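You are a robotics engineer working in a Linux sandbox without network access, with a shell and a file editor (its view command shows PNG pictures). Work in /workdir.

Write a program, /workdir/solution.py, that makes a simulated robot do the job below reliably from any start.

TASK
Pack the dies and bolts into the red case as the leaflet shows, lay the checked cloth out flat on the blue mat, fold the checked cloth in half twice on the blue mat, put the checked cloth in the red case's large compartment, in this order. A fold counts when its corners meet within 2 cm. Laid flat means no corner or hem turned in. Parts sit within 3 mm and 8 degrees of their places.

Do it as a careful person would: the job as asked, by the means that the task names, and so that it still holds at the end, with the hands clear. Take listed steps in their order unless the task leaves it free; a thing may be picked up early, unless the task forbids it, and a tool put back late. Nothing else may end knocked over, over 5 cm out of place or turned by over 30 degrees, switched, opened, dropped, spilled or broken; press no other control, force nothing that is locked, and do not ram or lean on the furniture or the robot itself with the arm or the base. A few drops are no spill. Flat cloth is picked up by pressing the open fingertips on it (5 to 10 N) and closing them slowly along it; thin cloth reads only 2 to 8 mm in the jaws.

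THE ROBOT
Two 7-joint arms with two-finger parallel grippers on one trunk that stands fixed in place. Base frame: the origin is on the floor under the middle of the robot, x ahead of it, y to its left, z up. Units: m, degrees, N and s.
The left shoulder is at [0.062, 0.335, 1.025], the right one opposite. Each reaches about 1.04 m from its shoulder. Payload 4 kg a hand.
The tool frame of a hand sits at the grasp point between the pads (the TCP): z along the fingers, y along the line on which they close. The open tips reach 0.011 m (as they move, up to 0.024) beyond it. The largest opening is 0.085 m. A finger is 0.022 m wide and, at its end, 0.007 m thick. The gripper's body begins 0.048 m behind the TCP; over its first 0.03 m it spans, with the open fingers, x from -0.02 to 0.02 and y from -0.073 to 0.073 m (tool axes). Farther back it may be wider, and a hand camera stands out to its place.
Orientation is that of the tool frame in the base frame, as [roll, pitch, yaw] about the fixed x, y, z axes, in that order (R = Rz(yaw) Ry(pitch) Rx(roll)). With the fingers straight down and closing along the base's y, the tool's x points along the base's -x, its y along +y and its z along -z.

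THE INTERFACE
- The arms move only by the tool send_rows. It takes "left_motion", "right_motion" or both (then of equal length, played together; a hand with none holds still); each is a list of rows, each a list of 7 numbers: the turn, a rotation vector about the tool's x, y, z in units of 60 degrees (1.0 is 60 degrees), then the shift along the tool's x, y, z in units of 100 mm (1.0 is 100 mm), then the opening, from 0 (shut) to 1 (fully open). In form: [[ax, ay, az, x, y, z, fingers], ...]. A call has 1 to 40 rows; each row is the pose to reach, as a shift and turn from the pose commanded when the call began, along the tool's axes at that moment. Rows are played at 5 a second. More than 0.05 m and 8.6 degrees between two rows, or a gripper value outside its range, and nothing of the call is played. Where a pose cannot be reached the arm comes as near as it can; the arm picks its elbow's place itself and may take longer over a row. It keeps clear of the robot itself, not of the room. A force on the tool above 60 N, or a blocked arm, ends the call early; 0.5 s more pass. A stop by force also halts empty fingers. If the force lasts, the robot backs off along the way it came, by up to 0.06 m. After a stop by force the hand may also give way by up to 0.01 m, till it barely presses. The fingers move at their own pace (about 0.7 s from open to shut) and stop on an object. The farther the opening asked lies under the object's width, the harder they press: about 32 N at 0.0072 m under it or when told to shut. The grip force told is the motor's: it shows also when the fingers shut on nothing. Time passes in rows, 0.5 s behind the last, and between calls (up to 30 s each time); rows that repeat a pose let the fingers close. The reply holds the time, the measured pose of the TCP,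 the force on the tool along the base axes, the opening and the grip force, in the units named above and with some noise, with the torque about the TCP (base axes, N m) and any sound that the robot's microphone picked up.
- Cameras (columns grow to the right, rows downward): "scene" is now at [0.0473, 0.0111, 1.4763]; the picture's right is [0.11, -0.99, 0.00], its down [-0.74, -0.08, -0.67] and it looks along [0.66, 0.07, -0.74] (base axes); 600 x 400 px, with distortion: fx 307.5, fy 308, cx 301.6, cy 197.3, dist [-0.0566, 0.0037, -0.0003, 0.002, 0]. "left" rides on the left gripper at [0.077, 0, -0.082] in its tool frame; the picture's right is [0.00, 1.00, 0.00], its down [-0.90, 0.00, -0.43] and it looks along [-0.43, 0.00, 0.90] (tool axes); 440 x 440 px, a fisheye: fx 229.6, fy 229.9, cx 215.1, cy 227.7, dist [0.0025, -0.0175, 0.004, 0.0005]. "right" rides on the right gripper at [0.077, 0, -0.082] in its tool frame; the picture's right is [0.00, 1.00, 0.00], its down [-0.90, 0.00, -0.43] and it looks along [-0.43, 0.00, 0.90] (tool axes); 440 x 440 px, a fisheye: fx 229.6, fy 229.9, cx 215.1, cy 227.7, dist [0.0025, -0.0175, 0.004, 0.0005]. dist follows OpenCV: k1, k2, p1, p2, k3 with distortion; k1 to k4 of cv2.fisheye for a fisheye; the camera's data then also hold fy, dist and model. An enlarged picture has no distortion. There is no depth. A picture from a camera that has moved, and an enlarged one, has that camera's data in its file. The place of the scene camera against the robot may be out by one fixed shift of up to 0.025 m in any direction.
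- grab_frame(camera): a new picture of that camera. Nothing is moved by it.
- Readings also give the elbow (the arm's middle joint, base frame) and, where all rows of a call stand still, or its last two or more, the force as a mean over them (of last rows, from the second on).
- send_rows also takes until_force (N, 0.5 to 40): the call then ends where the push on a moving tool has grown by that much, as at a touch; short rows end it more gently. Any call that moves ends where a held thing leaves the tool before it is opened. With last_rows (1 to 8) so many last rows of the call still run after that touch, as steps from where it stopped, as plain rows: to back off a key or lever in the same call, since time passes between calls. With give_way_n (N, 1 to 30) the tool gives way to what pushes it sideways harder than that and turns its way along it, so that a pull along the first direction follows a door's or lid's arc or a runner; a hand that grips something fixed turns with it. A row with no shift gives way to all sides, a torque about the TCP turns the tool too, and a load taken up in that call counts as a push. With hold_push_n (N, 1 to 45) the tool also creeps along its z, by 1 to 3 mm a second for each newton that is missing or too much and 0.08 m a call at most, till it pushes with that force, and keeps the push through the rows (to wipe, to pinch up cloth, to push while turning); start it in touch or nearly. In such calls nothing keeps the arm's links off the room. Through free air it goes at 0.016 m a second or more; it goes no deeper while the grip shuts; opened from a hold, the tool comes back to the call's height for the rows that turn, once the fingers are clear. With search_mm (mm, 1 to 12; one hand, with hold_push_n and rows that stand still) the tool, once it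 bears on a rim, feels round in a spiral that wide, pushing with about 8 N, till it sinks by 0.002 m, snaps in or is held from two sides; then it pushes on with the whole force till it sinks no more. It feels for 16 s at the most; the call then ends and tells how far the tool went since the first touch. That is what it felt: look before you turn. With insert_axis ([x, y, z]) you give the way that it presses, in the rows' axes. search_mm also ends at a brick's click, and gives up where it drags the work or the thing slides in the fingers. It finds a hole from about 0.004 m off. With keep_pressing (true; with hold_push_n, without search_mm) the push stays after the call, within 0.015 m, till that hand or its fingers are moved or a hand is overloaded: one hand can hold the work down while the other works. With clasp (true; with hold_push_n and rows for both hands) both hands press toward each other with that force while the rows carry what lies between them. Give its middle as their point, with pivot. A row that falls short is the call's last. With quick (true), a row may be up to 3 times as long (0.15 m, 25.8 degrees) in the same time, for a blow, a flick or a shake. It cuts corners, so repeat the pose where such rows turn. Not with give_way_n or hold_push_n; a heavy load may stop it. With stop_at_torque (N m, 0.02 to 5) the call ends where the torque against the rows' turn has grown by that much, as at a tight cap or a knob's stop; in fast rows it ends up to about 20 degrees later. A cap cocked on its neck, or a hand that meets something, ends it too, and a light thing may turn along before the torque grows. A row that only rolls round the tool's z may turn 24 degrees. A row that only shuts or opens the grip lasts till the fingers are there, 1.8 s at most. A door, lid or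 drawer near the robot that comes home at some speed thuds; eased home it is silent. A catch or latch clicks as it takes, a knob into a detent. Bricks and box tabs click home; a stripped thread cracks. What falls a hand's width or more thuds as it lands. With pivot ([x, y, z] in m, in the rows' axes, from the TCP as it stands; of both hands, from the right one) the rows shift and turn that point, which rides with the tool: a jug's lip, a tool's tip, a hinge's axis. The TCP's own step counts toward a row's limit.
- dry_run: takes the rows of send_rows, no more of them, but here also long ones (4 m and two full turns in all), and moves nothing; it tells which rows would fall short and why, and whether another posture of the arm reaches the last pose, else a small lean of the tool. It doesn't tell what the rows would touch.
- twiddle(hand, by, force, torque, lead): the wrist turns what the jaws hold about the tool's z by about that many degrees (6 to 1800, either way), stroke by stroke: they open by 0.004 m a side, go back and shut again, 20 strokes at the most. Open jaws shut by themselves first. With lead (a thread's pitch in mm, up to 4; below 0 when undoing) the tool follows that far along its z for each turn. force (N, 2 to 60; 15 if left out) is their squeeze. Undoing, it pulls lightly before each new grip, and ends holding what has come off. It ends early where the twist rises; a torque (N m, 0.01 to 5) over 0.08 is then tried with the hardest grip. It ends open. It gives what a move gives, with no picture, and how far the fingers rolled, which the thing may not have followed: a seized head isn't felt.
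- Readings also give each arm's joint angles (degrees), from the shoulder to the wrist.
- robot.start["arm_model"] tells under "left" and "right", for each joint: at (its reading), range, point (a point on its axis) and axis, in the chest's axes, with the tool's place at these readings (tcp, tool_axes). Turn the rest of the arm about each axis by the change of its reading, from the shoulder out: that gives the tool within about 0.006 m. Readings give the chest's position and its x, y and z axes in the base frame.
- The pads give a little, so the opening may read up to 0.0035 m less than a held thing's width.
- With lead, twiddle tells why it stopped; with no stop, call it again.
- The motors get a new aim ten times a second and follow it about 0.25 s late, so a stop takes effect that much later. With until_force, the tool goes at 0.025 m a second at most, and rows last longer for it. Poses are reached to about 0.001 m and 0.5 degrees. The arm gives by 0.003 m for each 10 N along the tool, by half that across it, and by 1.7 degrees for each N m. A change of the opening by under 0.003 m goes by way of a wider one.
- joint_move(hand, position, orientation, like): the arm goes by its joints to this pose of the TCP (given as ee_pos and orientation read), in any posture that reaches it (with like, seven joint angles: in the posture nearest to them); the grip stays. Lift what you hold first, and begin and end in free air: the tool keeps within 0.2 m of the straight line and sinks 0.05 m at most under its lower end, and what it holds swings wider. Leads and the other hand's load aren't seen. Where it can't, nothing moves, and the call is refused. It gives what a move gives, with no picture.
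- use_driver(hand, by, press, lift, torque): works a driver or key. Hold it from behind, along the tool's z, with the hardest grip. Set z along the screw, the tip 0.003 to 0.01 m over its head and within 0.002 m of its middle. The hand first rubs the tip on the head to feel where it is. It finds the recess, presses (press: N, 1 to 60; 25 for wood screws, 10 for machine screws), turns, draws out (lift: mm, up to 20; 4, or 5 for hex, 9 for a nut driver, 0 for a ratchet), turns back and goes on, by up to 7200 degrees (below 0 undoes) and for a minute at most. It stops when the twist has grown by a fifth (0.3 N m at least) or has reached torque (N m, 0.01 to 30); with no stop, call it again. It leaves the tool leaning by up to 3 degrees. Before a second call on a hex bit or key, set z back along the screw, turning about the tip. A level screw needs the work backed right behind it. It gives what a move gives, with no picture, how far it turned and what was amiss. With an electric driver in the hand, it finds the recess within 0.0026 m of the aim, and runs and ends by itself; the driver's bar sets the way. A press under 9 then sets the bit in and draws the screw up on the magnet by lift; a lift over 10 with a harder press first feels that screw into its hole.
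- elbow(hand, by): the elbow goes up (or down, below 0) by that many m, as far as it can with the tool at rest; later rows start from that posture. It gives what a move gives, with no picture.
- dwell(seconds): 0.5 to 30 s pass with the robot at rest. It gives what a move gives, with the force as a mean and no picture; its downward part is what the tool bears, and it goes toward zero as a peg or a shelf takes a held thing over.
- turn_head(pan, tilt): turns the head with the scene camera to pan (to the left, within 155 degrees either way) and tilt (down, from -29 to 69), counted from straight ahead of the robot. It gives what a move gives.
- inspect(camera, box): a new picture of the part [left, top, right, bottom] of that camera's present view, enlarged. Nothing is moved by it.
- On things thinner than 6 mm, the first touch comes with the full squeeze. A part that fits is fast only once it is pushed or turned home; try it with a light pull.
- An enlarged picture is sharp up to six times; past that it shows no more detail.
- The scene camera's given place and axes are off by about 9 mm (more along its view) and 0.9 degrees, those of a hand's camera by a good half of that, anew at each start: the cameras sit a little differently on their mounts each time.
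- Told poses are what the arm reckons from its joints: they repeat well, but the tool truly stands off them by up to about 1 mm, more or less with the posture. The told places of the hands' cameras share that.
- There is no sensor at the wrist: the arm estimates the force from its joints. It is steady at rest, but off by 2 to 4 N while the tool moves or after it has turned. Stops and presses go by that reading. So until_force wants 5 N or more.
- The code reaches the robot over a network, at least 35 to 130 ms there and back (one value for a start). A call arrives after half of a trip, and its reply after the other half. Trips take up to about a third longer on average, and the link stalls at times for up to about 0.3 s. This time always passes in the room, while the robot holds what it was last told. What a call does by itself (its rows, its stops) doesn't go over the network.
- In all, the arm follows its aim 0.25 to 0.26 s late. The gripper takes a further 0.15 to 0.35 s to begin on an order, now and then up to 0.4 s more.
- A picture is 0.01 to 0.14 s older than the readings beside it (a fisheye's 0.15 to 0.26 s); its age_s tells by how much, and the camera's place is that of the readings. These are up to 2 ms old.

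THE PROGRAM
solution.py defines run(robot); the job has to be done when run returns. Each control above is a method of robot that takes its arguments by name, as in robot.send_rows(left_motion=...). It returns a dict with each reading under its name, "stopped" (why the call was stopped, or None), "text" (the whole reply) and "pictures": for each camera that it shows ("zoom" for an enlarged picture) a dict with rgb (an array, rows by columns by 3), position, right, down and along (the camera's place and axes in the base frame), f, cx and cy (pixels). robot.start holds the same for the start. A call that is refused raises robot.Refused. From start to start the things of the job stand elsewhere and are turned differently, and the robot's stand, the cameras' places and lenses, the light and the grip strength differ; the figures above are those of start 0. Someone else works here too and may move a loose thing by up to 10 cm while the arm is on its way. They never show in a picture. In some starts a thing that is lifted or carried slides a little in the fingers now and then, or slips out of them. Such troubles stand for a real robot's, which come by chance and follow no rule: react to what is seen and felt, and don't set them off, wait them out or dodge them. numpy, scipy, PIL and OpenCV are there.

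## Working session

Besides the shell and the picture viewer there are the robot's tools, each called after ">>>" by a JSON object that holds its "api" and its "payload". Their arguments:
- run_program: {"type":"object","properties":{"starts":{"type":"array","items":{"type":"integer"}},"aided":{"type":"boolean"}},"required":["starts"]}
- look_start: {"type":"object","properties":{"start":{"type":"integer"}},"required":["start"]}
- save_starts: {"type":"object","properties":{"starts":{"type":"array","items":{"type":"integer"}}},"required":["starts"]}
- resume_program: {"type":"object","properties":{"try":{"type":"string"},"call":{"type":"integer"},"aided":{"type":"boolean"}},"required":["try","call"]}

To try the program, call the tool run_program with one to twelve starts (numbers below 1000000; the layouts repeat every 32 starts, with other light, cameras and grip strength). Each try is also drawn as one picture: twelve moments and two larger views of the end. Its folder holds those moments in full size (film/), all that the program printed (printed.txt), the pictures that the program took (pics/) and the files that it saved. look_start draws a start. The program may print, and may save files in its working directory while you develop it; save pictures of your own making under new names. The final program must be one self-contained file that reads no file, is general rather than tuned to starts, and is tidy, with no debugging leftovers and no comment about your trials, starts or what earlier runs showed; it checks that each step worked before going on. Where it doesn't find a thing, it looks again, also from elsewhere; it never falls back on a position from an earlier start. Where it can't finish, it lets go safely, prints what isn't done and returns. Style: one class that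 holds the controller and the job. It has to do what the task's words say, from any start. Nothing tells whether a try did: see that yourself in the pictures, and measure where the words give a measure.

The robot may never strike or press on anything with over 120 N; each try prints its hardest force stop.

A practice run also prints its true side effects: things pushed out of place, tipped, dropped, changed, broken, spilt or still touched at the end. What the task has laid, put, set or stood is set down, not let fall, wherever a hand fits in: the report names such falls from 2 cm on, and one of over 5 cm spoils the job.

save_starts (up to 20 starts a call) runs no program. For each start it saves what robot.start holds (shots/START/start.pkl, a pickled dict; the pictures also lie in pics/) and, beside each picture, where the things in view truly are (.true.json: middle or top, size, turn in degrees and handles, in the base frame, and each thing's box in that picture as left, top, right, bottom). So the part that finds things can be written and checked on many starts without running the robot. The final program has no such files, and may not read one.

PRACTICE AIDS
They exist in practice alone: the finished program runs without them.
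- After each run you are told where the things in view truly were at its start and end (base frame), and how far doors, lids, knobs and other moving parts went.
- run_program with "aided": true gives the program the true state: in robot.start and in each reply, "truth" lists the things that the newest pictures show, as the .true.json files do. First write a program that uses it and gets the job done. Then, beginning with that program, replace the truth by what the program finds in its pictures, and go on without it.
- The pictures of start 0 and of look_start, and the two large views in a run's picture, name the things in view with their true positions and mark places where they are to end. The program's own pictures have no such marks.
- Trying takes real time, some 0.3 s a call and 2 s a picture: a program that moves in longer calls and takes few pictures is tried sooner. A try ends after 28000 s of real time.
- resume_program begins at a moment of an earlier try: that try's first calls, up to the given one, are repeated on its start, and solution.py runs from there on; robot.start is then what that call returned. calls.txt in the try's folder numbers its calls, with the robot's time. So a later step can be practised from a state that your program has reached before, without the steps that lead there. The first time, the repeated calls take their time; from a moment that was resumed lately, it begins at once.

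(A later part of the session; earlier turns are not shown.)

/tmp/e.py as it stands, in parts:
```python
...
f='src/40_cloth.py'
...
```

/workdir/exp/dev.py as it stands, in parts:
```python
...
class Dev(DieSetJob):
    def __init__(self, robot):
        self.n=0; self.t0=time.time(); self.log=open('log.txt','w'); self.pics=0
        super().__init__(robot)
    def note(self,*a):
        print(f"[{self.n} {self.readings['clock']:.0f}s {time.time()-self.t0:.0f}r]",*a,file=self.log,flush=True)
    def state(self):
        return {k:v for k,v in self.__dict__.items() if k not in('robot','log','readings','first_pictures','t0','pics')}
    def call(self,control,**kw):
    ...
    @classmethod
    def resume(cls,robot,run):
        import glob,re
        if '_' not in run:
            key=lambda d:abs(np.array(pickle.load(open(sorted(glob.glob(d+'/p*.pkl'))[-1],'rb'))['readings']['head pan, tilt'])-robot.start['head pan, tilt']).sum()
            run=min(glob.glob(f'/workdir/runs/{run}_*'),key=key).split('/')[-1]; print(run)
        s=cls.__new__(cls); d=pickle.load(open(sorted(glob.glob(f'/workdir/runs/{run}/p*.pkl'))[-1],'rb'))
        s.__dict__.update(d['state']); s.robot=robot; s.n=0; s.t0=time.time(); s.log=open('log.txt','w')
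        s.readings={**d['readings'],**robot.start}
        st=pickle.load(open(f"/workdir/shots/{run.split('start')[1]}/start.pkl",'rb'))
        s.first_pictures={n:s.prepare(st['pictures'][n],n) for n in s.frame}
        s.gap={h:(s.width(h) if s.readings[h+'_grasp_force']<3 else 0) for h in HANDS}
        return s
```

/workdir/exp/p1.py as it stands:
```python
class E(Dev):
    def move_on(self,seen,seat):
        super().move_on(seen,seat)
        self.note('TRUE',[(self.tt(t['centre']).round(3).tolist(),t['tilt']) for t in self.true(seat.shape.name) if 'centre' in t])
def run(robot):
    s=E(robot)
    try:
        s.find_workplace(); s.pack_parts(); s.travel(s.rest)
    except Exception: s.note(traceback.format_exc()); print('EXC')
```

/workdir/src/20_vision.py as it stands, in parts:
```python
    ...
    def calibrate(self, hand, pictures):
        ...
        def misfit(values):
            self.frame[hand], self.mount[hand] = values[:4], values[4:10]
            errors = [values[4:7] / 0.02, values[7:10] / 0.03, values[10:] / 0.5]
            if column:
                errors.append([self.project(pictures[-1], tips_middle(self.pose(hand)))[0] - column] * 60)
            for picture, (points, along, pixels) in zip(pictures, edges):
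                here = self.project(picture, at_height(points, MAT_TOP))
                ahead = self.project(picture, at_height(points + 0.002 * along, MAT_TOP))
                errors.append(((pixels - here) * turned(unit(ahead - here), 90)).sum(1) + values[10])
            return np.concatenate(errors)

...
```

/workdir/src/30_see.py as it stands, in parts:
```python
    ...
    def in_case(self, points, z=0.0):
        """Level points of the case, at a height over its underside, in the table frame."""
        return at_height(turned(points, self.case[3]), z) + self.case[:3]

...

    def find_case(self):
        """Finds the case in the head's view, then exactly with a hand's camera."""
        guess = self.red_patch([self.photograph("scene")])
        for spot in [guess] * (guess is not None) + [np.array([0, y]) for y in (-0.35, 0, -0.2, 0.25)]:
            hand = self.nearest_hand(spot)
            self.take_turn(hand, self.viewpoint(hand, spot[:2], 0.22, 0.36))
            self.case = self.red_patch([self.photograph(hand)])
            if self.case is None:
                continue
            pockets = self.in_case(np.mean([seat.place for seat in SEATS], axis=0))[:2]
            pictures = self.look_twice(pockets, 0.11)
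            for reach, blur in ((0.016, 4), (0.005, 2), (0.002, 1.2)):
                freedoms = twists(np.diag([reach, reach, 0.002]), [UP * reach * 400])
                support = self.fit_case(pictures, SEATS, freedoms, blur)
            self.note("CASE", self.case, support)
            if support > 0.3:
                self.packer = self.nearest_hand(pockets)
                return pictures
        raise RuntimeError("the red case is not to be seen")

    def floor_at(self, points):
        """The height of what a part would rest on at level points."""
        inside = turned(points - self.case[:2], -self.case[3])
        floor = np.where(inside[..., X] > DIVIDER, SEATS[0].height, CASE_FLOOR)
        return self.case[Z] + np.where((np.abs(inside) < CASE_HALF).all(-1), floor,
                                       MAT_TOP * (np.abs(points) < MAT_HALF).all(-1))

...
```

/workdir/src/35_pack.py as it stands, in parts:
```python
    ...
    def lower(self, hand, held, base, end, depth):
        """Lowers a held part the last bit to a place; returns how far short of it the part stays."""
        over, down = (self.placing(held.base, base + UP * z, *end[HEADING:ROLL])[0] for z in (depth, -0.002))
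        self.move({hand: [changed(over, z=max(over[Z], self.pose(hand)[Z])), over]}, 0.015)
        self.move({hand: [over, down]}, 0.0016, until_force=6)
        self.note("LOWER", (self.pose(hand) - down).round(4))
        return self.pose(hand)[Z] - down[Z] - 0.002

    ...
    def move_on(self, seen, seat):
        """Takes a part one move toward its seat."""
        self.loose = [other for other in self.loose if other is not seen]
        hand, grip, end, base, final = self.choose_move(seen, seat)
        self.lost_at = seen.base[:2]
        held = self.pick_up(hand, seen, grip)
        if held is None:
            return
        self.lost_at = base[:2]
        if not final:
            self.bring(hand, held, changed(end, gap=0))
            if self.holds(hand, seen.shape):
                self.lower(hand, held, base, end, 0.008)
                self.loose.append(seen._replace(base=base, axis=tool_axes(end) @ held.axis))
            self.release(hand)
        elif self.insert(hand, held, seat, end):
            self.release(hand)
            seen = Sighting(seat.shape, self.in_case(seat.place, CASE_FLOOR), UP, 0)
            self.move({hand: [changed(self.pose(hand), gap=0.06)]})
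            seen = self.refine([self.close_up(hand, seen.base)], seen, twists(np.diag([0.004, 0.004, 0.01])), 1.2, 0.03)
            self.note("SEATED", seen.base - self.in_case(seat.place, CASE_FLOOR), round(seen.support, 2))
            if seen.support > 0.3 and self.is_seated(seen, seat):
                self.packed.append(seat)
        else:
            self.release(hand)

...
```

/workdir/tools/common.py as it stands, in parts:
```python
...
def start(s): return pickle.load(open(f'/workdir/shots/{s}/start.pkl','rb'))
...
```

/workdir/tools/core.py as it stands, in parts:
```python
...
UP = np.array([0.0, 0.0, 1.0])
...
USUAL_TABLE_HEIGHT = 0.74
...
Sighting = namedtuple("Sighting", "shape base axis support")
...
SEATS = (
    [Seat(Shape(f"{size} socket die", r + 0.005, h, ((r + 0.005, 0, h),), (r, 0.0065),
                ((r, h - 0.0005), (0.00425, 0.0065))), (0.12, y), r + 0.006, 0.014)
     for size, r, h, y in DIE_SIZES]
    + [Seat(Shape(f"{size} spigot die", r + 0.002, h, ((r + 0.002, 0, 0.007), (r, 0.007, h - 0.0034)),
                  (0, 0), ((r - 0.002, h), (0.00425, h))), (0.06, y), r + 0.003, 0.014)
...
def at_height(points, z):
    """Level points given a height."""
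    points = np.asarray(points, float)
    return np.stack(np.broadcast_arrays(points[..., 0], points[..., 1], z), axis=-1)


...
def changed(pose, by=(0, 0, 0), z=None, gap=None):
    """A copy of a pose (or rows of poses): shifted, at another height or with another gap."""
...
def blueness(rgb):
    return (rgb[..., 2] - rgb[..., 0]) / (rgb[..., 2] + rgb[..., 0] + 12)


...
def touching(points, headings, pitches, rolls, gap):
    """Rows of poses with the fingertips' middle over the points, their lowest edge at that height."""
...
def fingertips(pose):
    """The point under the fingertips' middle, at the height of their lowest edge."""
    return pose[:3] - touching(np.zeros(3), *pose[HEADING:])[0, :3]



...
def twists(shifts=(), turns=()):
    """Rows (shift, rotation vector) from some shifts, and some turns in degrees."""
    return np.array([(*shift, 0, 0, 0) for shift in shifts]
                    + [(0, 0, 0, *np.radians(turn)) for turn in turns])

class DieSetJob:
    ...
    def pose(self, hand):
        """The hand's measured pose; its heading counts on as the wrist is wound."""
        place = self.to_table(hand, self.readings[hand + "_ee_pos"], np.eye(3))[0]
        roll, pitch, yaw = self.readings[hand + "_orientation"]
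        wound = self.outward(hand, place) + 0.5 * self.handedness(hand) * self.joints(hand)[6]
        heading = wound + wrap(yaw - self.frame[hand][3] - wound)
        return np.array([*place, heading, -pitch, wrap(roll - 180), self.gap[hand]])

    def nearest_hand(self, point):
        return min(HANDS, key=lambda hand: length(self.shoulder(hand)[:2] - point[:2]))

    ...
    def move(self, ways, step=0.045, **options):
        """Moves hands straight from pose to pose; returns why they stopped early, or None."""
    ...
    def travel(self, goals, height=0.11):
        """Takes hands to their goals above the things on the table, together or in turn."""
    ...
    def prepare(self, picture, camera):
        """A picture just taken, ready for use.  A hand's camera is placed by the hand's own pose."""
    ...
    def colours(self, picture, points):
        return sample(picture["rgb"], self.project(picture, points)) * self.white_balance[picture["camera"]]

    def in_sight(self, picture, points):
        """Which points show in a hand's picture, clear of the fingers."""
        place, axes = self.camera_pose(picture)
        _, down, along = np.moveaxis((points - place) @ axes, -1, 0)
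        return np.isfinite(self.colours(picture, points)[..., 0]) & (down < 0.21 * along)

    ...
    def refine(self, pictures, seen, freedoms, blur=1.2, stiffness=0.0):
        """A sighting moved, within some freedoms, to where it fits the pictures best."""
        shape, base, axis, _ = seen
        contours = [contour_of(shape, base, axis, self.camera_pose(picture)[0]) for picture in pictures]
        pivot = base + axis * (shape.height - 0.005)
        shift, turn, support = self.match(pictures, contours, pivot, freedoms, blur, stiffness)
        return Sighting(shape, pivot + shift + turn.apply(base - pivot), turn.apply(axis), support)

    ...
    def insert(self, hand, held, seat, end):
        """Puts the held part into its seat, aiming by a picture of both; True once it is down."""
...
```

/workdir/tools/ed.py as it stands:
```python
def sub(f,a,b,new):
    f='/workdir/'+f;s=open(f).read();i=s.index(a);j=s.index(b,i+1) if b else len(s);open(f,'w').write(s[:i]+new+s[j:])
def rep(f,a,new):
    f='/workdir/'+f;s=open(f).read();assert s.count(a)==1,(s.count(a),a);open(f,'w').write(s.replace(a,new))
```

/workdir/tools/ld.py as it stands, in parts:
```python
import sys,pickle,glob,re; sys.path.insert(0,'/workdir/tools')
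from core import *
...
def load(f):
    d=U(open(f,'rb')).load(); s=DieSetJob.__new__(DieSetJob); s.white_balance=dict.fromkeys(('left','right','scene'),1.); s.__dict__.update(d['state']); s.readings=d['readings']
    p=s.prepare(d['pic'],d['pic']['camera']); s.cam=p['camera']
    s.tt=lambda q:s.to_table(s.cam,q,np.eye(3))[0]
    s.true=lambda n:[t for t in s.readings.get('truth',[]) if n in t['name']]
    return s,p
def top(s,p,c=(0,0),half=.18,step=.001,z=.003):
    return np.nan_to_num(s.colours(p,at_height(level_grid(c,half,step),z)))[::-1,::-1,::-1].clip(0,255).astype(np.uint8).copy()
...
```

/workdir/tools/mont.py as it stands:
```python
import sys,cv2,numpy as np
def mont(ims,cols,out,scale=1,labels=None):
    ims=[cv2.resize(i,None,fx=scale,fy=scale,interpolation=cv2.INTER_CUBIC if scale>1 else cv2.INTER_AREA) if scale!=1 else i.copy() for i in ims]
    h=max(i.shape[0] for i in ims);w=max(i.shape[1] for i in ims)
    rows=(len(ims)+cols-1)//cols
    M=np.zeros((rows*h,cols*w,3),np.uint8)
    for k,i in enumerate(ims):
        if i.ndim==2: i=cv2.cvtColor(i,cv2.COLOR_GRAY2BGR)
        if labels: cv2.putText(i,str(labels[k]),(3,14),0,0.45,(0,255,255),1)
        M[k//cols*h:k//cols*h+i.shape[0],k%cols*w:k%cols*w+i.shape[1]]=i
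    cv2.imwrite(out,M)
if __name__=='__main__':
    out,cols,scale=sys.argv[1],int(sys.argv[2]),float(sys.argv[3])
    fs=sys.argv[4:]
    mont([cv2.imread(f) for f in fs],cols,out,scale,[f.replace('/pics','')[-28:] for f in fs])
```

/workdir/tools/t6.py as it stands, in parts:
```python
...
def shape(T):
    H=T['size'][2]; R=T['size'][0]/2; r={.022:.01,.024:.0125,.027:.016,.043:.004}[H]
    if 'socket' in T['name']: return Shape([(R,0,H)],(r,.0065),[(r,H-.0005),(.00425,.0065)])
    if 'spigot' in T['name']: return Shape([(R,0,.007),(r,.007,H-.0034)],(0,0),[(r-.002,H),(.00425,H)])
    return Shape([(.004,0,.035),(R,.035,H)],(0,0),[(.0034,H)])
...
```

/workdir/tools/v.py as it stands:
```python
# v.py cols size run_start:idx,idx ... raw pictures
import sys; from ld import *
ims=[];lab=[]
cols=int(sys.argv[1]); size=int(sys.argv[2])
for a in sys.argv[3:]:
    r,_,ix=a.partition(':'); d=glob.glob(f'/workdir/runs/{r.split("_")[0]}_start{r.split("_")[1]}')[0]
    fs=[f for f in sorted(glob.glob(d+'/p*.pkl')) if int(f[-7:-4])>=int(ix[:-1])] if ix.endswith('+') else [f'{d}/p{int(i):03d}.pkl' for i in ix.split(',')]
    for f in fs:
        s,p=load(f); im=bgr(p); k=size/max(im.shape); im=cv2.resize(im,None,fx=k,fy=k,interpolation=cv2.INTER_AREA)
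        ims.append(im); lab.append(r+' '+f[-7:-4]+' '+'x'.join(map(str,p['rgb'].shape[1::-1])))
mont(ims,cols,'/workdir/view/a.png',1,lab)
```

```bash
cd /workdir && python3 - <<'E'
import sys; sys.path.insert(0,'/workdir/tools')
from ed import *
rep('exp/dev.py',"'t0','pics')}","'t0','pics','loose','packed')}|dict(loose_=[(x.shape.name,*x[1:]) for x in self.loose],packed_=[SEATS.index(x) for x in self.packed])")
rep('exp/dev.py',"s.robot=robot;","s.loose=[Sighting({q.shape.name:q.shape for q in SEATS}[x[0]],*x[1:]) for x in d['state'].get('loose_',[])]; s.packed=[SEATS[i] for i in d['state'].get('packed_',[])]; s.robot=robot;")
rep('exp/dev.py',"        s.first_pictures={n:s.prepare(st['pictures'][n],n) for n in s.frame}\n","        now=s.readings; s.readings=st; s.first_pictures={n:s.prepare(st['pictures'][n],n) for n in s.frame}; s.readings=now\n")
rep('exp/dev.py','''st=pickle.load(open(f"/workdir/shots/{run.split('start')[1]}/start.pkl",'rb'))''','''st=pickle.load(open(glob.glob(f"/workdir/runs/*_start{run.split('start')[1]}/start.pkl")[0],'rb'))''')
rep('exp/dev.py',"        super().__init__(robot)\n","        super().__init__(robot); pickle.dump(dict(robot.start),open('start.pkl','wb'))\n")
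rep('exp/dev.py',"def resume(cls,robot,run):","def resume(cls,robot,run,upto=9999):")
rep('exp/dev.py',"sorted(glob.glob(f'/workdir/runs/{run}/p*.pkl'))[-1]","[f for f in sorted(glob.glob(f'/workdir/runs/{run}/p*.pkl')) if int(f[-7:-4])<=upto][-1]")
rep('tools/ld.py',"s.readings=d['readings']\n","s.readings=d['readings']; s.note=print\n    s.loose=[Sighting({q.shape.name:q.shape for q in SEATS}[x[0]],*x[1:]) for x in d['state'].get('loose_',[])]; s.packed=[SEATS[i] for i in d['state'].get('packed_',[])]\n")
from ld import *
for r,i in(('0',30),('3',29)):
    s,p=load(f'/workdir/runs/028_start{r}/p0{i}.pkl'); print(s.frame,s.mount)
E
tail -n +20 runs/028_start0/log.txt | grep -E "^\[[^]]*\]   " | cut -c1-250; tail -4 runs/028_start0/calls.txt | cut -c1-200
```

```text
{'left': array([0.6964, 0.0593, 0.7392, 0.1701]), 'right': array([ 0.6963,  0.0581,  0.739 , -0.1985]), 'scene': array([ 0.6775,  0.0525,  0.74  , -0.    ])} {'left': array([ 0.0011, -0.0061,  0.0017, -0.0037,  0.0021, -0.0045]), 'right': array([ 0.0008, -0.0022, -0.0012, -0.0069,  0.0101,  0.0026]), 'scene': array([0., 0., 0., 0., 0., 0.])}
{'left': array([  0.5343,  -0.4504,   0.7442, -44.9628]), 'right': array([  0.5351,  -0.4511,   0.7387, -45.0135]), 'scene': array([  0.5263,  -0.4488,   0.74  , -45.    ])} {'left': array([ 0.0054,  0.0071, -0.0036,  0.0016, -0.0021, -0.0036]), 'right': array([-0.0022, -0.0004,  0.005 , -0.007 ,  0.0131, -0.0038]), 'scene': array([0., 0., 0., 0., 0., 0.])}
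[20 48s 84r]   inspect {'camera': 'right', 'box': [125, 77, 302, 251]}
[21 51s 87r]   send_rows {'right_motion': 7, 'left_motion': 7} l[-0.2357  0.2701  0.2     0.1299 -0.     -0.1     0.085 ] F[-2.2, 3.2, -3.4] w0.0851 g0.1 e[-0.49  0.17  0.67] j[36, 24, 51, 106, -22, 60, 22] r[ -0.0668  -0.3045   0.18   -10.1015  32.3
[22 51s 89r]   inspect {'camera': 'right', 'box': [133, 83, 310, 247]}
[23 55s 96r]   send_rows {'right_motion': 9, 'left_motion': 9} l[-0.1312  0.2958  0.2226  2.1299 13.7     0.4     0.085 ] F[-3.2, 1.9, -1.9] w0.0851 g0.0 e[-0.46  0.18  0.66] j[31, 27, 49, 98, -28, 52, 26] r[-0.2368 -0.5077  0.1998 -0.2015  0.1     0
[24 55s 98r]   inspect {'camera': 'left', 'box': [107, 48, 325, 288]}
[25 57s 101r]   send_rows {'right_motion': 5, 'left_motion': 5} l[-0.1872  0.2943  0.1936  2.2299 28.3    -0.3     0.085 ] F[-1.5, 0.8, -0.3] w0.0851 g0.1 e[-0.54  0.21  0.69] j[38, 16, 51, 126, -47, 21, 48] r[-0.2356 -0.5073  0.1995 -0.1015  0.1    
[26 57s 102r]   inspect {'camera': 'left', 'box': [97, 60, 325, 293]}
[27 59s 105r]   send_rows {'right_motion': 8, 'left_motion': 8} l[ -0.1277   0.1148   0.2224 -17.8701  13.3      0.1      0.085 ] F[-2.2, 2.7, -0.9] w0.0851 g0.1 e[-0.49  0.11  0.64] j[50, 31, 51, 93, -32, 56, 28] r[-0.236  -0.508   0.2002 -0.1015 -0
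[28 59s 107r]   inspect {'camera': 'left', 'box': [84, 32, 344, 305]}
[29 61s 109r]   send_rows {'right_motion': 5, 'left_motion': 5} l[ -0.1806   0.1313   0.1937 -17.6701  28.7     -0.1      0.085 ] F[-2.6, 1.9, -0.2] w0.0851 g0.0 e[-0.55  0.15  0.68] j[59, 20, 54, 122, -53, 25, 52] r[-0.236  -0.5077  0.2001 -0.1015 -
[30 61s 111r]   inspect {'camera': 'left', 'box': [94, 51, 354, 318]}
[31 74s 136r]   send_rows {'right_motion': 18, 'left_motion': 18} l[-0.236   0.2698  0.2001  0.0299 -0.2     0.      0.085 ] F[-1.8, 1.5, -2.6] w0.0851 g0.0 e[-0.48  0.12  0.64] j[46, 31, 68, 106, -32, 66, 33] r[-0.044   0.0928  0.0822 39.6985 24.2  
29 60.9 s send_rows
30 61.0 s inspect
31 74.5 s send_rows
32 74.5 s inspect
```

```bash
cd /workdir && python3 - <<'E'
import sys; sys.path.insert(0,'/workdir/tools')
from ed import *
rep('src/20_vision.py','''values[10:] / 0.5]
''','''values[10:] / 0.5,
                      [(values[Z] - USUAL_TABLE_HEIGHT) / 0.002] * 30]
''')
rep('src/35_pack.py','for z in (depth, -0.002))','for z in (depth, -0.007))')
rep('src/35_pack.py','''        self.note("LOWER", (self.pose(hand) - down).round(4))
        return self.pose(hand)[Z] - down[Z] - 0.002''','''        self.note("LOWER", (self.pose(hand) - changed(down, UP * 0.007)).round(4))
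        return self.pose(hand)[Z] - down[Z] - 0.007''')
rep('src/35_pack.py','''        self.loose = [other for other in self.loose if other is not seen]
''','''        self.loose = [other for other in self.loose if other is not seen]
        if seen.axis[Z] > 0.7 and seen.base[Z] < self.floor_at(seen.base[:2]) + 0.002:
            seen = seen._replace(base=at_height(seen.base, self.floor_at(seen.base[:2])))
''')
rep('src/30_see.py','''                self.packer = self.nearest_hand(pockets)
''','''                self.packer = self.nearest_hand(pockets)
                self.case[Z] = 0
''')
rep('exp/p1.py','def run(','''    def find_case(self):
        super().find_case(); h=self.packer; self.note(self.frame)
        for q,z in (((.091,.065),.014),((-.05,0),.004),((.091,.036),.024),((-.05,.2),.002)):
            a,b=(touching(self.in_case(q,z+d),0,24,0,.002)[0] for d in (.008,-.008)); a[0]+=.009; b[0]+=.009
            self.travel({h:a},.06); self.move({h:[b]},.0015,until_force=6); self.note('TOUCH',z,fingertips(self.pose(h)))
def run(''')
E
python3 tools/build.py exp/dev.py exp/p1.py; cat > tools/pl.sh <<'E'
#!/bin/bash
# parts log of runs with prefix $1
cd /workdir; for d in runs/$1*; do echo $d; grep -vE "^\[[^]]*\]   " $d/log.txt | grep -vE "^  *[~^]|${2:-XXX}" | sed -E 's/ +/ /g; s/\b0\././g; s/ [0-9]+r\]/]/; s/ die//g' | cut -c1-${3:-200}; done
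E
chmod +x tools/pl.sh
```

```text
(no output)
```

>>> {"api": "run_program", "payload": {"starts": [0,3], "aided": true}}

```text
start 0: the program ran to its end; ended at 1497 s after 467 calls; force stops 0; side effects: none; picture: runs/029_start0/film.png
truly, at the start (base frame, m): small socket die middle [0.655, 0.152, 0.753], turned -171.0 degrees; small spigot die middle [0.769, 0.407, 0.751], turned -178.0 degrees; medium socket die middle [0.614, 0.371, 0.752], turned 76.0 degrees; medium spigot die middle [0.58, 0.109, 0.754], turned -173.0 degrees; large socket die middle [0.651, 0.44, 0.753], turned 52.0 degrees; large spigot die middle [0.711, 0.267, 0.753], turned -32.0 degrees; die bolt middle [0.615, 0.31, 0.761], turned -170.0 degrees; die bolt middle [0.56, 0.465, 0.761], turned -113.0 degrees; checked cloth middle [0.848, 0.345, 0.755], its own corners [[0.811, 0.43, 0.741], [0.884, 0.404, 0.746], [0.824, 0.227, 0.743], [0.753, 0.369, 0.742]], 31% lying open; blue mat top [0.697, 0.06, 0.742], turned -90.0 degrees; red case's large compartment top [0.629, -0.245, 0.744], turned -90.0 degrees
truly, at the end (base frame, m): small socket die middle [0.813, -0.181, 0.755], turned 147.0 degrees; small spigot die middle [0.769, 0.407, 0.751], turned -178.0 degrees; medium socket die middle [0.812, -0.233, 0.756], turned -26.0 degrees; medium spigot die middle [0.583, 0.098, 0.754], turned 179.0 degrees; large socket die middle [0.813, -0.295, 0.757], turned -63.0 degrees; large spigot die middle [0.711, 0.267, 0.753], turned -32.0 degrees; die bolt middle [0.615, 0.31, 0.761], turned -170.0 degrees; die bolt middle [0.56, 0.465, 0.761], turned -113.0 degrees; checked cloth middle [0.848, 0.345, 0.755], its own corners [[0.811, 0.43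, 0.741], [0.884, 0.404, 0.746], [0.824, 0.227, 0.743], [0.753, 0.369, 0.742]], 31% lying open; blue mat top [0.697, 0.06, 0.742], turned -90.0 degrees; red case's large compartment top [0.629, -0.244, 0.744], turned -90.0 degrees; red die case middle [0.692, -0.243, 0.752], turned -90.0 degrees; leaflet middle [1.022, 0.085, 0.873], turned -85.0 degrees
EXC

start 3: the program ran to its end; ended at 1265 s after 429 calls; force stops 0; side effects: none; picture: runs/029_start3/film.png
truly, at the start (base frame, m): small socket die middle [0.595, -0.172, 0.751], turned 19.0 degrees; small spigot die middle [0.677, -0.402, 0.753], turned -65.0 degrees; medium socket die middle [0.712, -0.081, 0.752], turned -159.0 degrees; medium spigot die middle [0.572, -0.36, 0.754], turned 55.0 degrees; large socket die middle [0.49, -0.336, 0.755], turned -139.0 degrees; large spigot die middle [0.645, -0.203, 0.753], turned -49.0 degrees; die bolt middle [0.696, -0.169, 0.761], turned 50.0 degrees; die bolt middle [0.654, -0.267, 0.761], turned 162.0 degrees; checked cloth middle [0.81, -0.406, 0.758], its own corners [[0.845, -0.317, 0.749], [0.862, -0.386, 0.743], [0.704, -0.448, 0.743], [0.797, -0.326, 0.741]], 30% lying open; blue mat top [0.535, -0.45, 0.742], turned -135.0 degrees; red case's large compartment top [0.272, -0.618, 0.744], turned -135.0 degrees; red die case middle [0.316, -0.663, 0.752], turned -135.0 degrees
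truly, at the end (base frame, m): small socket die middle [0.445, -0.703, 0.755], turned -42.0 degrees; small spigot die middle [0.403, -0.662, 0.755], turned -132.0 degrees; medium socket die middle [0.408, -0.74, 0.756], turned 85.0 degrees; medium spigot die middle [0.366, -0.699, 0.756], turned 6.0 degrees; large socket die middle [0.364, -0.784, 0.757], turned -133.0 degrees; large spigot die middle [0.322, -0.742, 0.757], turned -75.0 degrees; die bolt middle [0.368, -0.741, 0.765], turned -47.0 degrees; die bolt middle [0.367, -0.774, 0.769], turned -95.0 degrees; checked cloth middle [0.81, -0.406, 0.758], its own corners [[0.845, -0.317, 0.749], [0.862, -0.386, 0.743], [0.704, -0.448, 0.743], [0.797, -0.326, 0.741]], 30% lying open; blue mat top [0.535, -0.45, 0.742], turned -135.0 degrees; red case's large compartment top [0.272, -0.618, 0.744], turned -135.0 degrees; leaflet middle [0.753, -0.76, 0.873], turned -125.0 degrees; red die case middle [0.316, -0.663, 0.752], turned -135.0 degrees
EXC
```

```bash
cd /workdir; tools/pl.sh 029_start3 "TRUE|MOVE|SURVEY" 110 | head -64; echo;  tools/pl.sh 029_start0 "MOVE|SURVEY" 110 | head -50
```

```text
runs/029_start3
[21 50s] CASE [-.004 -.3039 -.0054 .0807] .6747317803890882
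[21 50s] {'left': array([ .5349, -.4511, .7401, -45.1003]), 'right': array([ .5353, -.451 , .7397, -45.0227]),
[23 56s] TOUCH .014 [ .0959 -.2388 .014 ]
[25 60s] TOUCH .004 [-.0444 -.3037 .0051]
[27 65s] TOUCH .024 [ .0967 -.2691 .023 ]
[29 69s] TOUCH .002 [-.0455 -.1037 .0032]
[39 92s] CLOSE [-.1547 .2401 . ] [. . 1.] .73
[45 103s] SEAT [-.0045 -.3035 . .0807] .57
[45 103s] HOLD [ .0005 -.0006 -.0013] [-. -.4 -. ] .63
[47 108s] LOWER [-. -.0001 .0003 -.3691 .0646 -.1 . ]
[50 111s] SEATED [ .0003 -.0004 -.0001] .64
[52 117s] CLOSE [-.1363 .3867 . ] [. . 1.] .72
[58 129s] SEAT [-.0047 -.3024 . .0807] .65
[58 129s] HOLD [ .0015 -.0011 -.0003] [ . -.5 . ] .54
[60 134s] LOWER [-.0001 . .0014 -.0618 .0561 . . ]
[63 137s] SEATED [-.0005 -.0004 -.0012] .69
[65 142s] CLOSE [-.113 .0491 .002 ] [. . 1.] .68
[71 153s] SEAT [-.0052 -.3021 . .0807] .54
[71 153s] HOLD [-.0003 -.0003 -.0016] [ . -.6 . ] .65
[73 158s] LOWER [ .0003 -.0004 .0016 .1395 .0995 -.1 . ]
[76 161s] SEATED [ .0005 -.0006 -.0008] .68
[78 166s] CLOSE [-.0377 .0904 .0049] [. . 1.] .28
[84 188s] CLOSE [.0665 .1354 .002 ] [. . 1.] .58
[90 197s] SEAT [-.0035 -.3035 . .0807] .58
[90 197s] HOLD [-. -.0002 -.0024] [-. .7 -. ] .55
[92 202s] LOWER [-.0001 -.0003 -.0013 -.248 -.2039 .2 . ]
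[95 206s] SEATED [ .0003 -.0002 .0006] .54
[97 210s] CLOSE [-.0381 .0894 .002 ] [. . 1.] .54
[103 219s] SEAT [-.0035 -.3031 . .0807] .59
[103 219s] HOLD [-.0004 . -.002 ] [. .4 . ] .54
[105 225s] LOWER [-.0007 -.0006 -.0001 -.2212 -.08 .1 . ]
[108 228s] SEATED [-.0002 -.0006 -.0002] .57
[110 233s] CLOSE [-.0969 .2531 . ] [. . 1.] .6
[116 246s] SEAT [-.0035 -.3023 . .0807] .59
[116 246s] HOLD [ .001 -.0001 -.002 ] [-. .2 -. ] .61
[118 251s] LOWER [-.0007 -.0004 -.0001 -.3779 .1151 . . ]
[121 254s] SEATED [-.0009 -. -.0007] .55
[123 260s] CLOSE [-.0453 .2145 . ] [. . 1.] .56
[129 271s] SEAT [-.0045 -.3027 . .0807] .5
[129 271s] HOLD [-.0083 .0071 .0049] [ . -.8 . ] .29
[131 275s] LOWER [ .0003 -.0001 .0136 -.1534 .0602 .1 . ]
[134 277s] SEAT [-.0047 -.3032 . .0807] .47
[134 277s] HOLD [-.0001 -.0007 .0005] [ . -1.4 . ] .24
[136 282s] LOWER [-.0001 .0001 .0139 -.1534 .0634 . . ]
[139 284s] SEAT [-.0049 -.3027 . .0807] .47
[139 284s] HOLD [.0004 .0005 .0011] [-. 1.5 -. ] .28
[141 288s] LOWER [-. -.0002 .0152 .3466 .0505 -.1 . ]
[144 290s] SEAT [-.0049 -.3031 . .0807] .51
[144 290s] HOLD [-.0003 .0001 .0011] [ . -1.1 . ] .25
[146 293s] LOWER [ .0006 -.0006 .0161 -.3534 .2042 . . ]
[149 295s] SEAT [-.0049 -.3035 . .0807] .48
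[149 295s] HOLD [ .0005 -.0006 .0014] [. .9 . ] .27
[151 299s] LOWER [.0007 . .0178 .0466 .0149 .1 . ]
[154 301s] SEAT [-.0047 -.3036 . .0807] .48
[154 301s] HOLD [ .0017 -.0014 -.0011] [-. 3.8 -. ] .27
[156 305s] LOWER [ .0009 .0005 .0172 -.0534 -.1001 .1 . ]
[159 307s] SEAT [-.0047 -.3037 . .0807] .5
[159 307s] HOLD [ .0013 -.0011 .004 ] [-. 4.1 . ] .26
[161 310s] LOWER [ .0022 -.0019 .0283 -.1534 .5185 .1 . ]
[164 312s] SEAT [-.0046 -.3034 . .0807] .49
[164 312s] HOLD [ .0033 -.0026 -.003 ] [-. 7.2 . ] .26
[166 315s] LOWER [ .0008 -.0004 .0239 -.0534 -.3722 . . ]
[175 343s] CLOSE [-.0846 .313 . ] [. . 1.] .55

runs/029_start0
[22 50s] CASE [-.003 -.3036 -.0037 .0905] .5629375367175333
[22 50s] {'left': array([.6963, .0592, .7395, .1463]), 'right': array([ .6958, .0582, .7398, -.1568]), 'scene'
[24 56s] TOUCH .014 [ .0969 -.2382 .0142]
[27 61s] TOUCH .004 [-.0446 -.3033 .0052]
[29 65s] TOUCH .024 [ .0972 -.268 .0234]
[31 70s] TOUCH .002 [-.0453 -.1044 .0036]
[41 92s] CLOSE [-.0395 .0926 .002 ] [. . 1.] .69
[47 101s] SEAT [-.0015 -.3026 . .0905] .49
[47 101s] HOLD [ .0003 -.0007 -.0001] [-. -.7 -. ] .63
[49 106s] LOWER [-.0005 -.0005 .0015 .1658 -.4119 . . ]
[52 110s] SEATED [-.0006 .0014 -.0001] .7
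[52 110s] TRUE [([.116, -.241, .015], 0)]
[54 114s] CLOSE [-.081 .3117 . ] [. . 1.] .62
[60 127s] TRUE [([-.081, .312, .012], 0)]
[70 175s] CLOSE [-.0809 .3126 . ] [. . 1.] .7
[76 186s] SEAT [-.0026 -.3002 . .0905] .68
[76 186s] HOLD [ .0008 -.0013 -.0005] [-. -.6 -. ] .52
[78 191s] LOWER [-.0001 .0001 .0023 .3243 .1153 -.2 . ]
[81 195s] SEATED [-.0001 -.0003 -.0008] .67
[81 195s] TRUE [([.115, -.293, .016], 0)]
[83 201s] CLOSE [-.0444 .3803 . ] [. . 1.] .65
[90 216s] LOWER [ .0008 .0003 .0002 .09 .1 -.1 . ]
[91 218s] TRUE [([-.092, -.049, .015], 0)]
[93 222s] CLOSE [-.0909 -.049 .002 ] [. . 1.] .67
[99 233s] SEAT [-.0023 -.2996 . .0905] .5
[99 233s] HOLD [ .0001 -.0003 -.0014] [-. -.7 -. ] .65
[101 238s] LOWER [.0004 .0006 .0005 .1776 .1396 . . ]
[104 241s] SEATED [ .0004 .0004 -.0009] .66
[104 241s] TRUE [([.116, -.355, .017], 0)]
[106 246s] CLOSE [-.1145 .05 .005 ] [. . 1.] .3
[106 246s] TRUE [([.074, .348, .011], 0)]
[114 278s] CLOSE [-.1142 .0503 .005 ] [. . 1.] .3
[114 278s] TRUE [([.074, .348, .011], 0)]
[120 304s] CLOSE [-.1145 .0503 .0048] [. . 1.] .31
[120 304s] TRUE [([.074, .348, .011], 0)]
[126 332s] CLOSE [-.1137 .0502 .0044] [. . 1.] .33
[126 332s] TRUE [([.074, .348, .011], 0)]
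[132 360s] CLOSE [-.1155 .0497 .0233] [ . . -1.] .57
[136 367s] TRUE [([.074, .348, .011], 0)]
[142 394s] CLOSE [-.1157 .0498 .002 ] [. . 1.] .28
[142 394s] TRUE [([.074, .348, .011], 0)]
[148 423s] CLOSE [-.1163 .0499 .021 ] [ . . -1.] .56
[152 430s] TRUE [([.074, .348, .011], 0)]
[158 458s] CLOSE [-.1158 .049 .021 ] [ . . -1.] .57
[162 465s] TRUE [([.074, .348, .011], 0)]
[170 496s] CLOSE [-.1149 .0502 .005 ] [. . 1.] .32
[170 496s] TRUE [([.074, .348, .011], 0)]
[176 524s] CLOSE [-.1147 .0495 .0043] [. . 1.] .31
[176 524s] TRUE [([.074, .348, .011], 0)]
```

```bash
cd /workdir && grep -E "^\[(5[4-9]|60|4[89]|50) " runs/029_start0/log.txt | sed -E 's/ +/ /g; s/\b0\././g' | cut -c1-260; tools/pl.sh 029_start0 "XX" 600 | grep -m2 SURVEY; tools/pl.sh 029_start3 "TRUE|SURVEY|SEAT " 90 | tail -n +51 | head -30; cd tools; python3 v.py 4 400 029_3:45,50,123,129,134,149 029_0:54,99
```

```text
[48 103s 199r] send_rows {'right_motion': 6} r[ .1156 -.2405 .052 -3.4432 24.9 .1 . ] F[-1.9, -.4, -.3] w0.0299 g31.7 e[-.27 -.34 .48] j[8, 62, -15, 59, 32, 40, -37] 
[49 106s 207r] send_rows {'right_motion': 15, 'until_force': 6} r[ .1155 -.2414 .04 -3.3432 24.3 . . ] F[.2, .1, 1.0] w0.0299 g31.9 e[-.26 -.35 .48] j[7, 63, -16, 58, 33, 40, -37] stopped in row 13 (right hand): the force on the tool changed by as much as was 
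[49 106s 207r] LOWER [-.0005 -.0005 .0015 .1658 -.4119 . . ]
[50 108s 210r] send_rows {'right_motion': 6} r[ .1155 -.2413 .0853 -3.3432 24.2 .1 .0359] F[-.8, -1.4, -.4] w0.0361 g0.1 e[-.27 -.35 .5 ] j[7, 60, -17, 56, 31, 44, -35] 
[54 114s 223r] inspect {'camera': 'right', 'box': [142, 214, 282, 353]}
[54 114s 223r] CLOSE [-.081 .3117 . ] [. . 1.] .62
[55 116s 225r] send_rows {'right_motion': 4} r[-.0842 .3064 .0798 52.1568 36.5 -.2 .051 ] F[.8, -.7, -1.2] w0.0508 g0.0 e[-.34 -.11 .4 ] j[44, 75, -30, 33, 39, 41, -13] {'right hand out of reach, approached as far as the arm can': 'row 3 (row 3: the arm would 
[56 116s 227r] send_rows {'right_motion': 10, 'until_force': 12} r[-.0842 .3063 .0785 52.1568 36.5 -.2 .051 ] F[.3, .1, .2] w0.0508 g0.2 e[-.34 -.11 .4 ] j[44, 75, -30, 33, 39, 41, -13] {'right hand out of reach, approached as far as the arm can': 'row 1 (row 
[57 118s 229r] send_rows {'right_motion': 3} r[-.0844 .3069 .0786 52.1568 36.5 -.2 . ] F[-1.0, -.8, -2.2] w0.0347 g0.0 e[-.34 -.11 .4 ] j[45, 75, -30, 32, 38, 41, -13] {'right hand out of reach, approached as far as the arm can': 'row 1 (row 1: the arm would m
[58 120s 233r] send_rows {'right_motion': 4} r[-.0847 .3071 .1192 52.2568 36.5 -.2 . ] F[-1.5, .1, 1.4] w0.0 g26.0 e[-.35 -.11 .41] j[45, 73, -31, 30, 37, 45, -12] {'right hand out of reach, approached as far as the arm can': 'row 4 (row 4: the arm would meet 
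[59 125s 242r] send_rows {'right_motion': 23} r[ .0615 -.288 .1133 -7.5432 35.9 . . ] F[-2.4, .2, 2.1] w0.0 g25.9 e[-.34 -.31 .58] j[16, 46, 5, 87, 35, 16, -53] 
[60 127s 246r] send_rows {'right_motion': 6} r[ .0616 -.2872 .1585 -7.5432 35.9 . .006 ] F[-2.2, 1.3, -1.3] w0.006 g0.0 e[-.36 -.33 .6 ] j[13, 42, -1, 85, 36, 23, -51] 
[60 127s 246r] TRUE [([-.081, .312, .012], 0)]
[39 80s] SURVEY small socket [-.04 .093 -.001] [. . 1.] .69; medium socket [-.082 .312 -.001] [. . 1.] .68; large socket [-.045 .38 -.001] [. . 1.] .64; large spigot [ .015 .207 -.001] [. . 1.] .59; small spigot [-.116 .049 .005] [. . 1.] .57; bolt [-.135 .404 .003] [. . 1.] .56; bolt [-.081 .25 . ] [. . 1.] .53; medium spigot [ .072 .347 -.003] [. . 1.] .47;
[64 132s] SURVEY large socket [-.045 .38 -.001] [. . 1.] .64; large spigot [ .015 .207 -.001] [. . 1.] .59; small spigot [-.116 .049 .005] [. . 1.] .57; bolt [-.135 .404 .003] [. . 1.] .56; bolt [-.081 .25 . ] [. . 1.] .53; medium spigot [ .072 .347 -.003] [. . 1.] .47;
[151 299s] LOWER [.0007 . .0178 .0466 .0149 .1 . ]
[154 301s] HOLD [ .0017 -.0014 -.0011] [-. 3.8 -. ] .27
[156 305s] LOWER [ .0009 .0005 .0172 -.0534 -.1001 .1 . ]
[159 307s] HOLD [ .0013 -.0011 .004 ] [-. 4.1 . ] .26
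[161 310s] LOWER [ .0022 -.0019 .0283 -.1534 .5185 .1 . ]
[164 312s] HOLD [ .0033 -.0026 -.003 ] [-. 7.2 . ] .26
[166 315s] LOWER [ .0008 -.0004 .0239 -.0534 -.3722 . . ]
[167 317s] MOVE bolt 3 right [-.0863 .3122 .0564 59.6539 24. . .029 ] [ .0843 -.3232 .0604
[175 343s] CLOSE [-.0846 .313 . ] [. . 1.] .55
[181 354s] HOLD [-.0006 .0006 -.0027] [ . -.3 . ] .34
[183 361s] LOWER [ .0003 .0001 -.0026 .2846 .0614 .1 . ]
[186 364s] SEATED [ .0005 .0005 -.0032] .53
[190 370s] MOVE bolt 237 right [ .0311 -.2209 .0404 -15. -24. . .029 ] [ -.104 .0189 .0465
[192 393s] CLOSE [-.0249 -.2136 .0072] [ .9946 -.0376 .0964] .24
[217 482s] MOVE bolt 213 right [ .1801 .1246 .0279 45. 12. . .029 ] [-.0624 .0152 .0309 37
[219 499s] CLOSE [.1437 .101 .003 ] [.7261 .6808 .0964] .17
[279 730s] MOVE bolt 241 right [ .0362 -.2226 .0391 -15. -42. . .029 ] [ -.1154 .0094 .053
[281 750s] CLOSE [-.0025 -.2092 .0059] [ .931 -.3521 .0964] .15
[306 822s] MOVE bolt 213 right [ .1801 .1237 .0279 45. 12. . .029 ] [-.0624 .0152 .0309 37
[308 834s] CLOSE [.1477 .0955 .003 ] [.8268 .5542 .0964] .17
[333 907s] MOVE bolt 213 right [ .1801 .1235 .0279 45. 12. . .029 ] [-.0624 .0152 .0309 37
[335 921s] CLOSE [.1487 .0954 .003 ] [.8338 .5436 .0964] .17
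[391 1119s] MOVE bolt 213 right [ .1795 .123 .0279 45. 12. . .029 ] [-.0624 .0152 .0305 37
[393 1137s] CLOSE [.148 .0955 .0035] [.8418 .5311 .0964] .17
[429 1265s] Traceback (most recent call last):
 File "solution.py", line 1740, in run
 s.find_workplace(); s.pack_parts(); s.travel(s.rest)
 File "solution.py", line 1204, in pack_parts
 self.move_on(self.find_part(seat.shape), seat)
 File "solution.py", line 1730, in move_on
```

View /workdir/view/a.png

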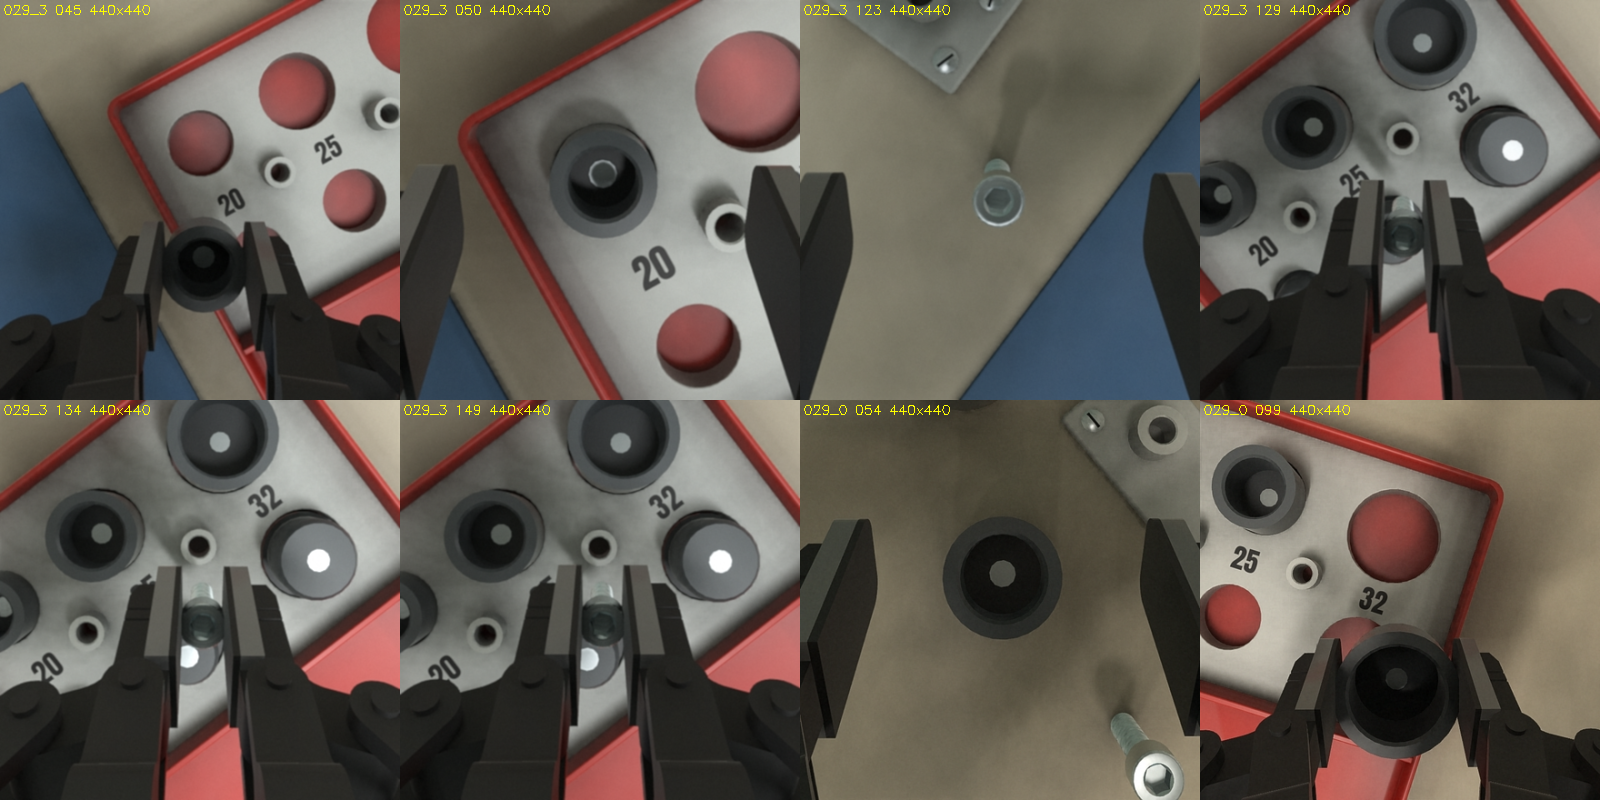

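```bash
cd /workdir && grep -hoE "out of reach.*" runs/0{15,29}_*/log.txt | sed -E 's/rows? [0-9]+//g' | sort | uniq -c | sort -rn | head -5 | cut -c1-330; grep -E "^\[53 " runs/029_start0/log.txt | sed -E 's/ +/ /g; s/\b0\././g' | cut -c1-330; cd tools; cat > t8.py <<'E'
from ld import *
SH={q.shape.name:q.shape for q in SEATS}
ims=[]
for r,ix,pts in (('029_start0',(33,35,37,39),((-.116,.049),(.072,.347))),('029_start3',(31,33,35,37),((-.038,.09),(.066,.135)))):
    L=[load(f'/workdir/runs/{r}/p{i:03d}.pkl') for i in ix]; s=L[-1][0]; P=[l[1] for l in L]
    for q in pts:
        b=at_height(q,s.floor_at(np.array(q))); V=[p for p in P if s.in_sight(p,b+UP*.02)]
        print(q,len(V),[blueness(s.colours(p,b+UP*.02)).round(2) for p in V],[(n[:8],[round(float(s.refine([p],Sighting(SH[n],b,UP,0),twists(np.eye(3)*.003),.9).support),2) for p in V]) for n in SH if 'spigot' in n])
        ims+=[top(s,p,q,.03,.0003,.022) for p in V]
mont(ims,8,'/workdir/view/a.png')
E
python3 t8.py
```

```text
      1 out of reach, approached as far as the arm can': ' (: the arm would meet the other arm; short by 0.023 m and 2.0 degrees)', 'stops so far': '1, the hardest at 60 N'}
      1 out of reach, approached as far as the arm can': ' (: the arm would meet the other arm; short by 0.023 m and 0.0 degrees)'}
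      1 out of reach, approached as far as the arm can': ' (: the arm would meet the other arm; short by 0.022 m and 3.0 degrees)', 'stops so far': '1, the hardest at 60 N'}
      1 out of reach, approached as far as the arm can': ' (: the arm would meet the other arm; short by 0.016 m and 1.0 degrees)', 'stops so far': '1, the hardest at 60 N'}
      1 out of reach, approached as far as the arm can': ' (: the arm would meet the other arm; short by 0.012 m and 0.0 degrees)'}
[53 114s 222r] send_rows {'right_motion': 16, 'left_motion': 16} l[-.2353 .2701 .1993 -.0463 -.2 -.2 .085 ] F[-.5, 1.3, -2.2] w0.0851 g0.1 e[-.47 .12 .64] j[46, 31, 69, 106, -32, 66, 34] r[-.0828 .308 .0798 51.7568 35.8 -.2 .06 ] F[-.5, -.5, -1.9] w0.06 g0.2 e[-.34 -.1 .39] j[45, 76, -31, 30, 38, 43, -12] 
(-0.116, 0.049) 2 [np.float64(0.04), np.float64(0.04)] [('small sp', [0.6, 0.57]), ('medium s', [0.57, 0.58]), ('large sp', [0.45, 0.46])]
(0.072, 0.347) 2 [np.float64(0.02), np.float64(0.02)] [('small sp', [0.59, 0.55]), ('medium s', [0.51, 0.44]), ('large sp', [0.27, 0.22])]
(-0.038, 0.09) 2 [np.float64(0.01), np.float64(0.01)] [('small sp', [0.68, 0.58]), ('medium s', [0.59, 0.63]), ('large sp', [0.5, 0.43])]
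(0.066, 0.135) 4 [np.float64(0.02), np.float64(0.01), np.float64(0.01), np.float64(0.01)] [('small sp', [0.47, 0.57, 0.57, 0.58]), ('medium s', [0.4, 0.43, 0.48, 0.45]), ('large sp', [0.29, 0.24, 0.33, 0.28])]
```

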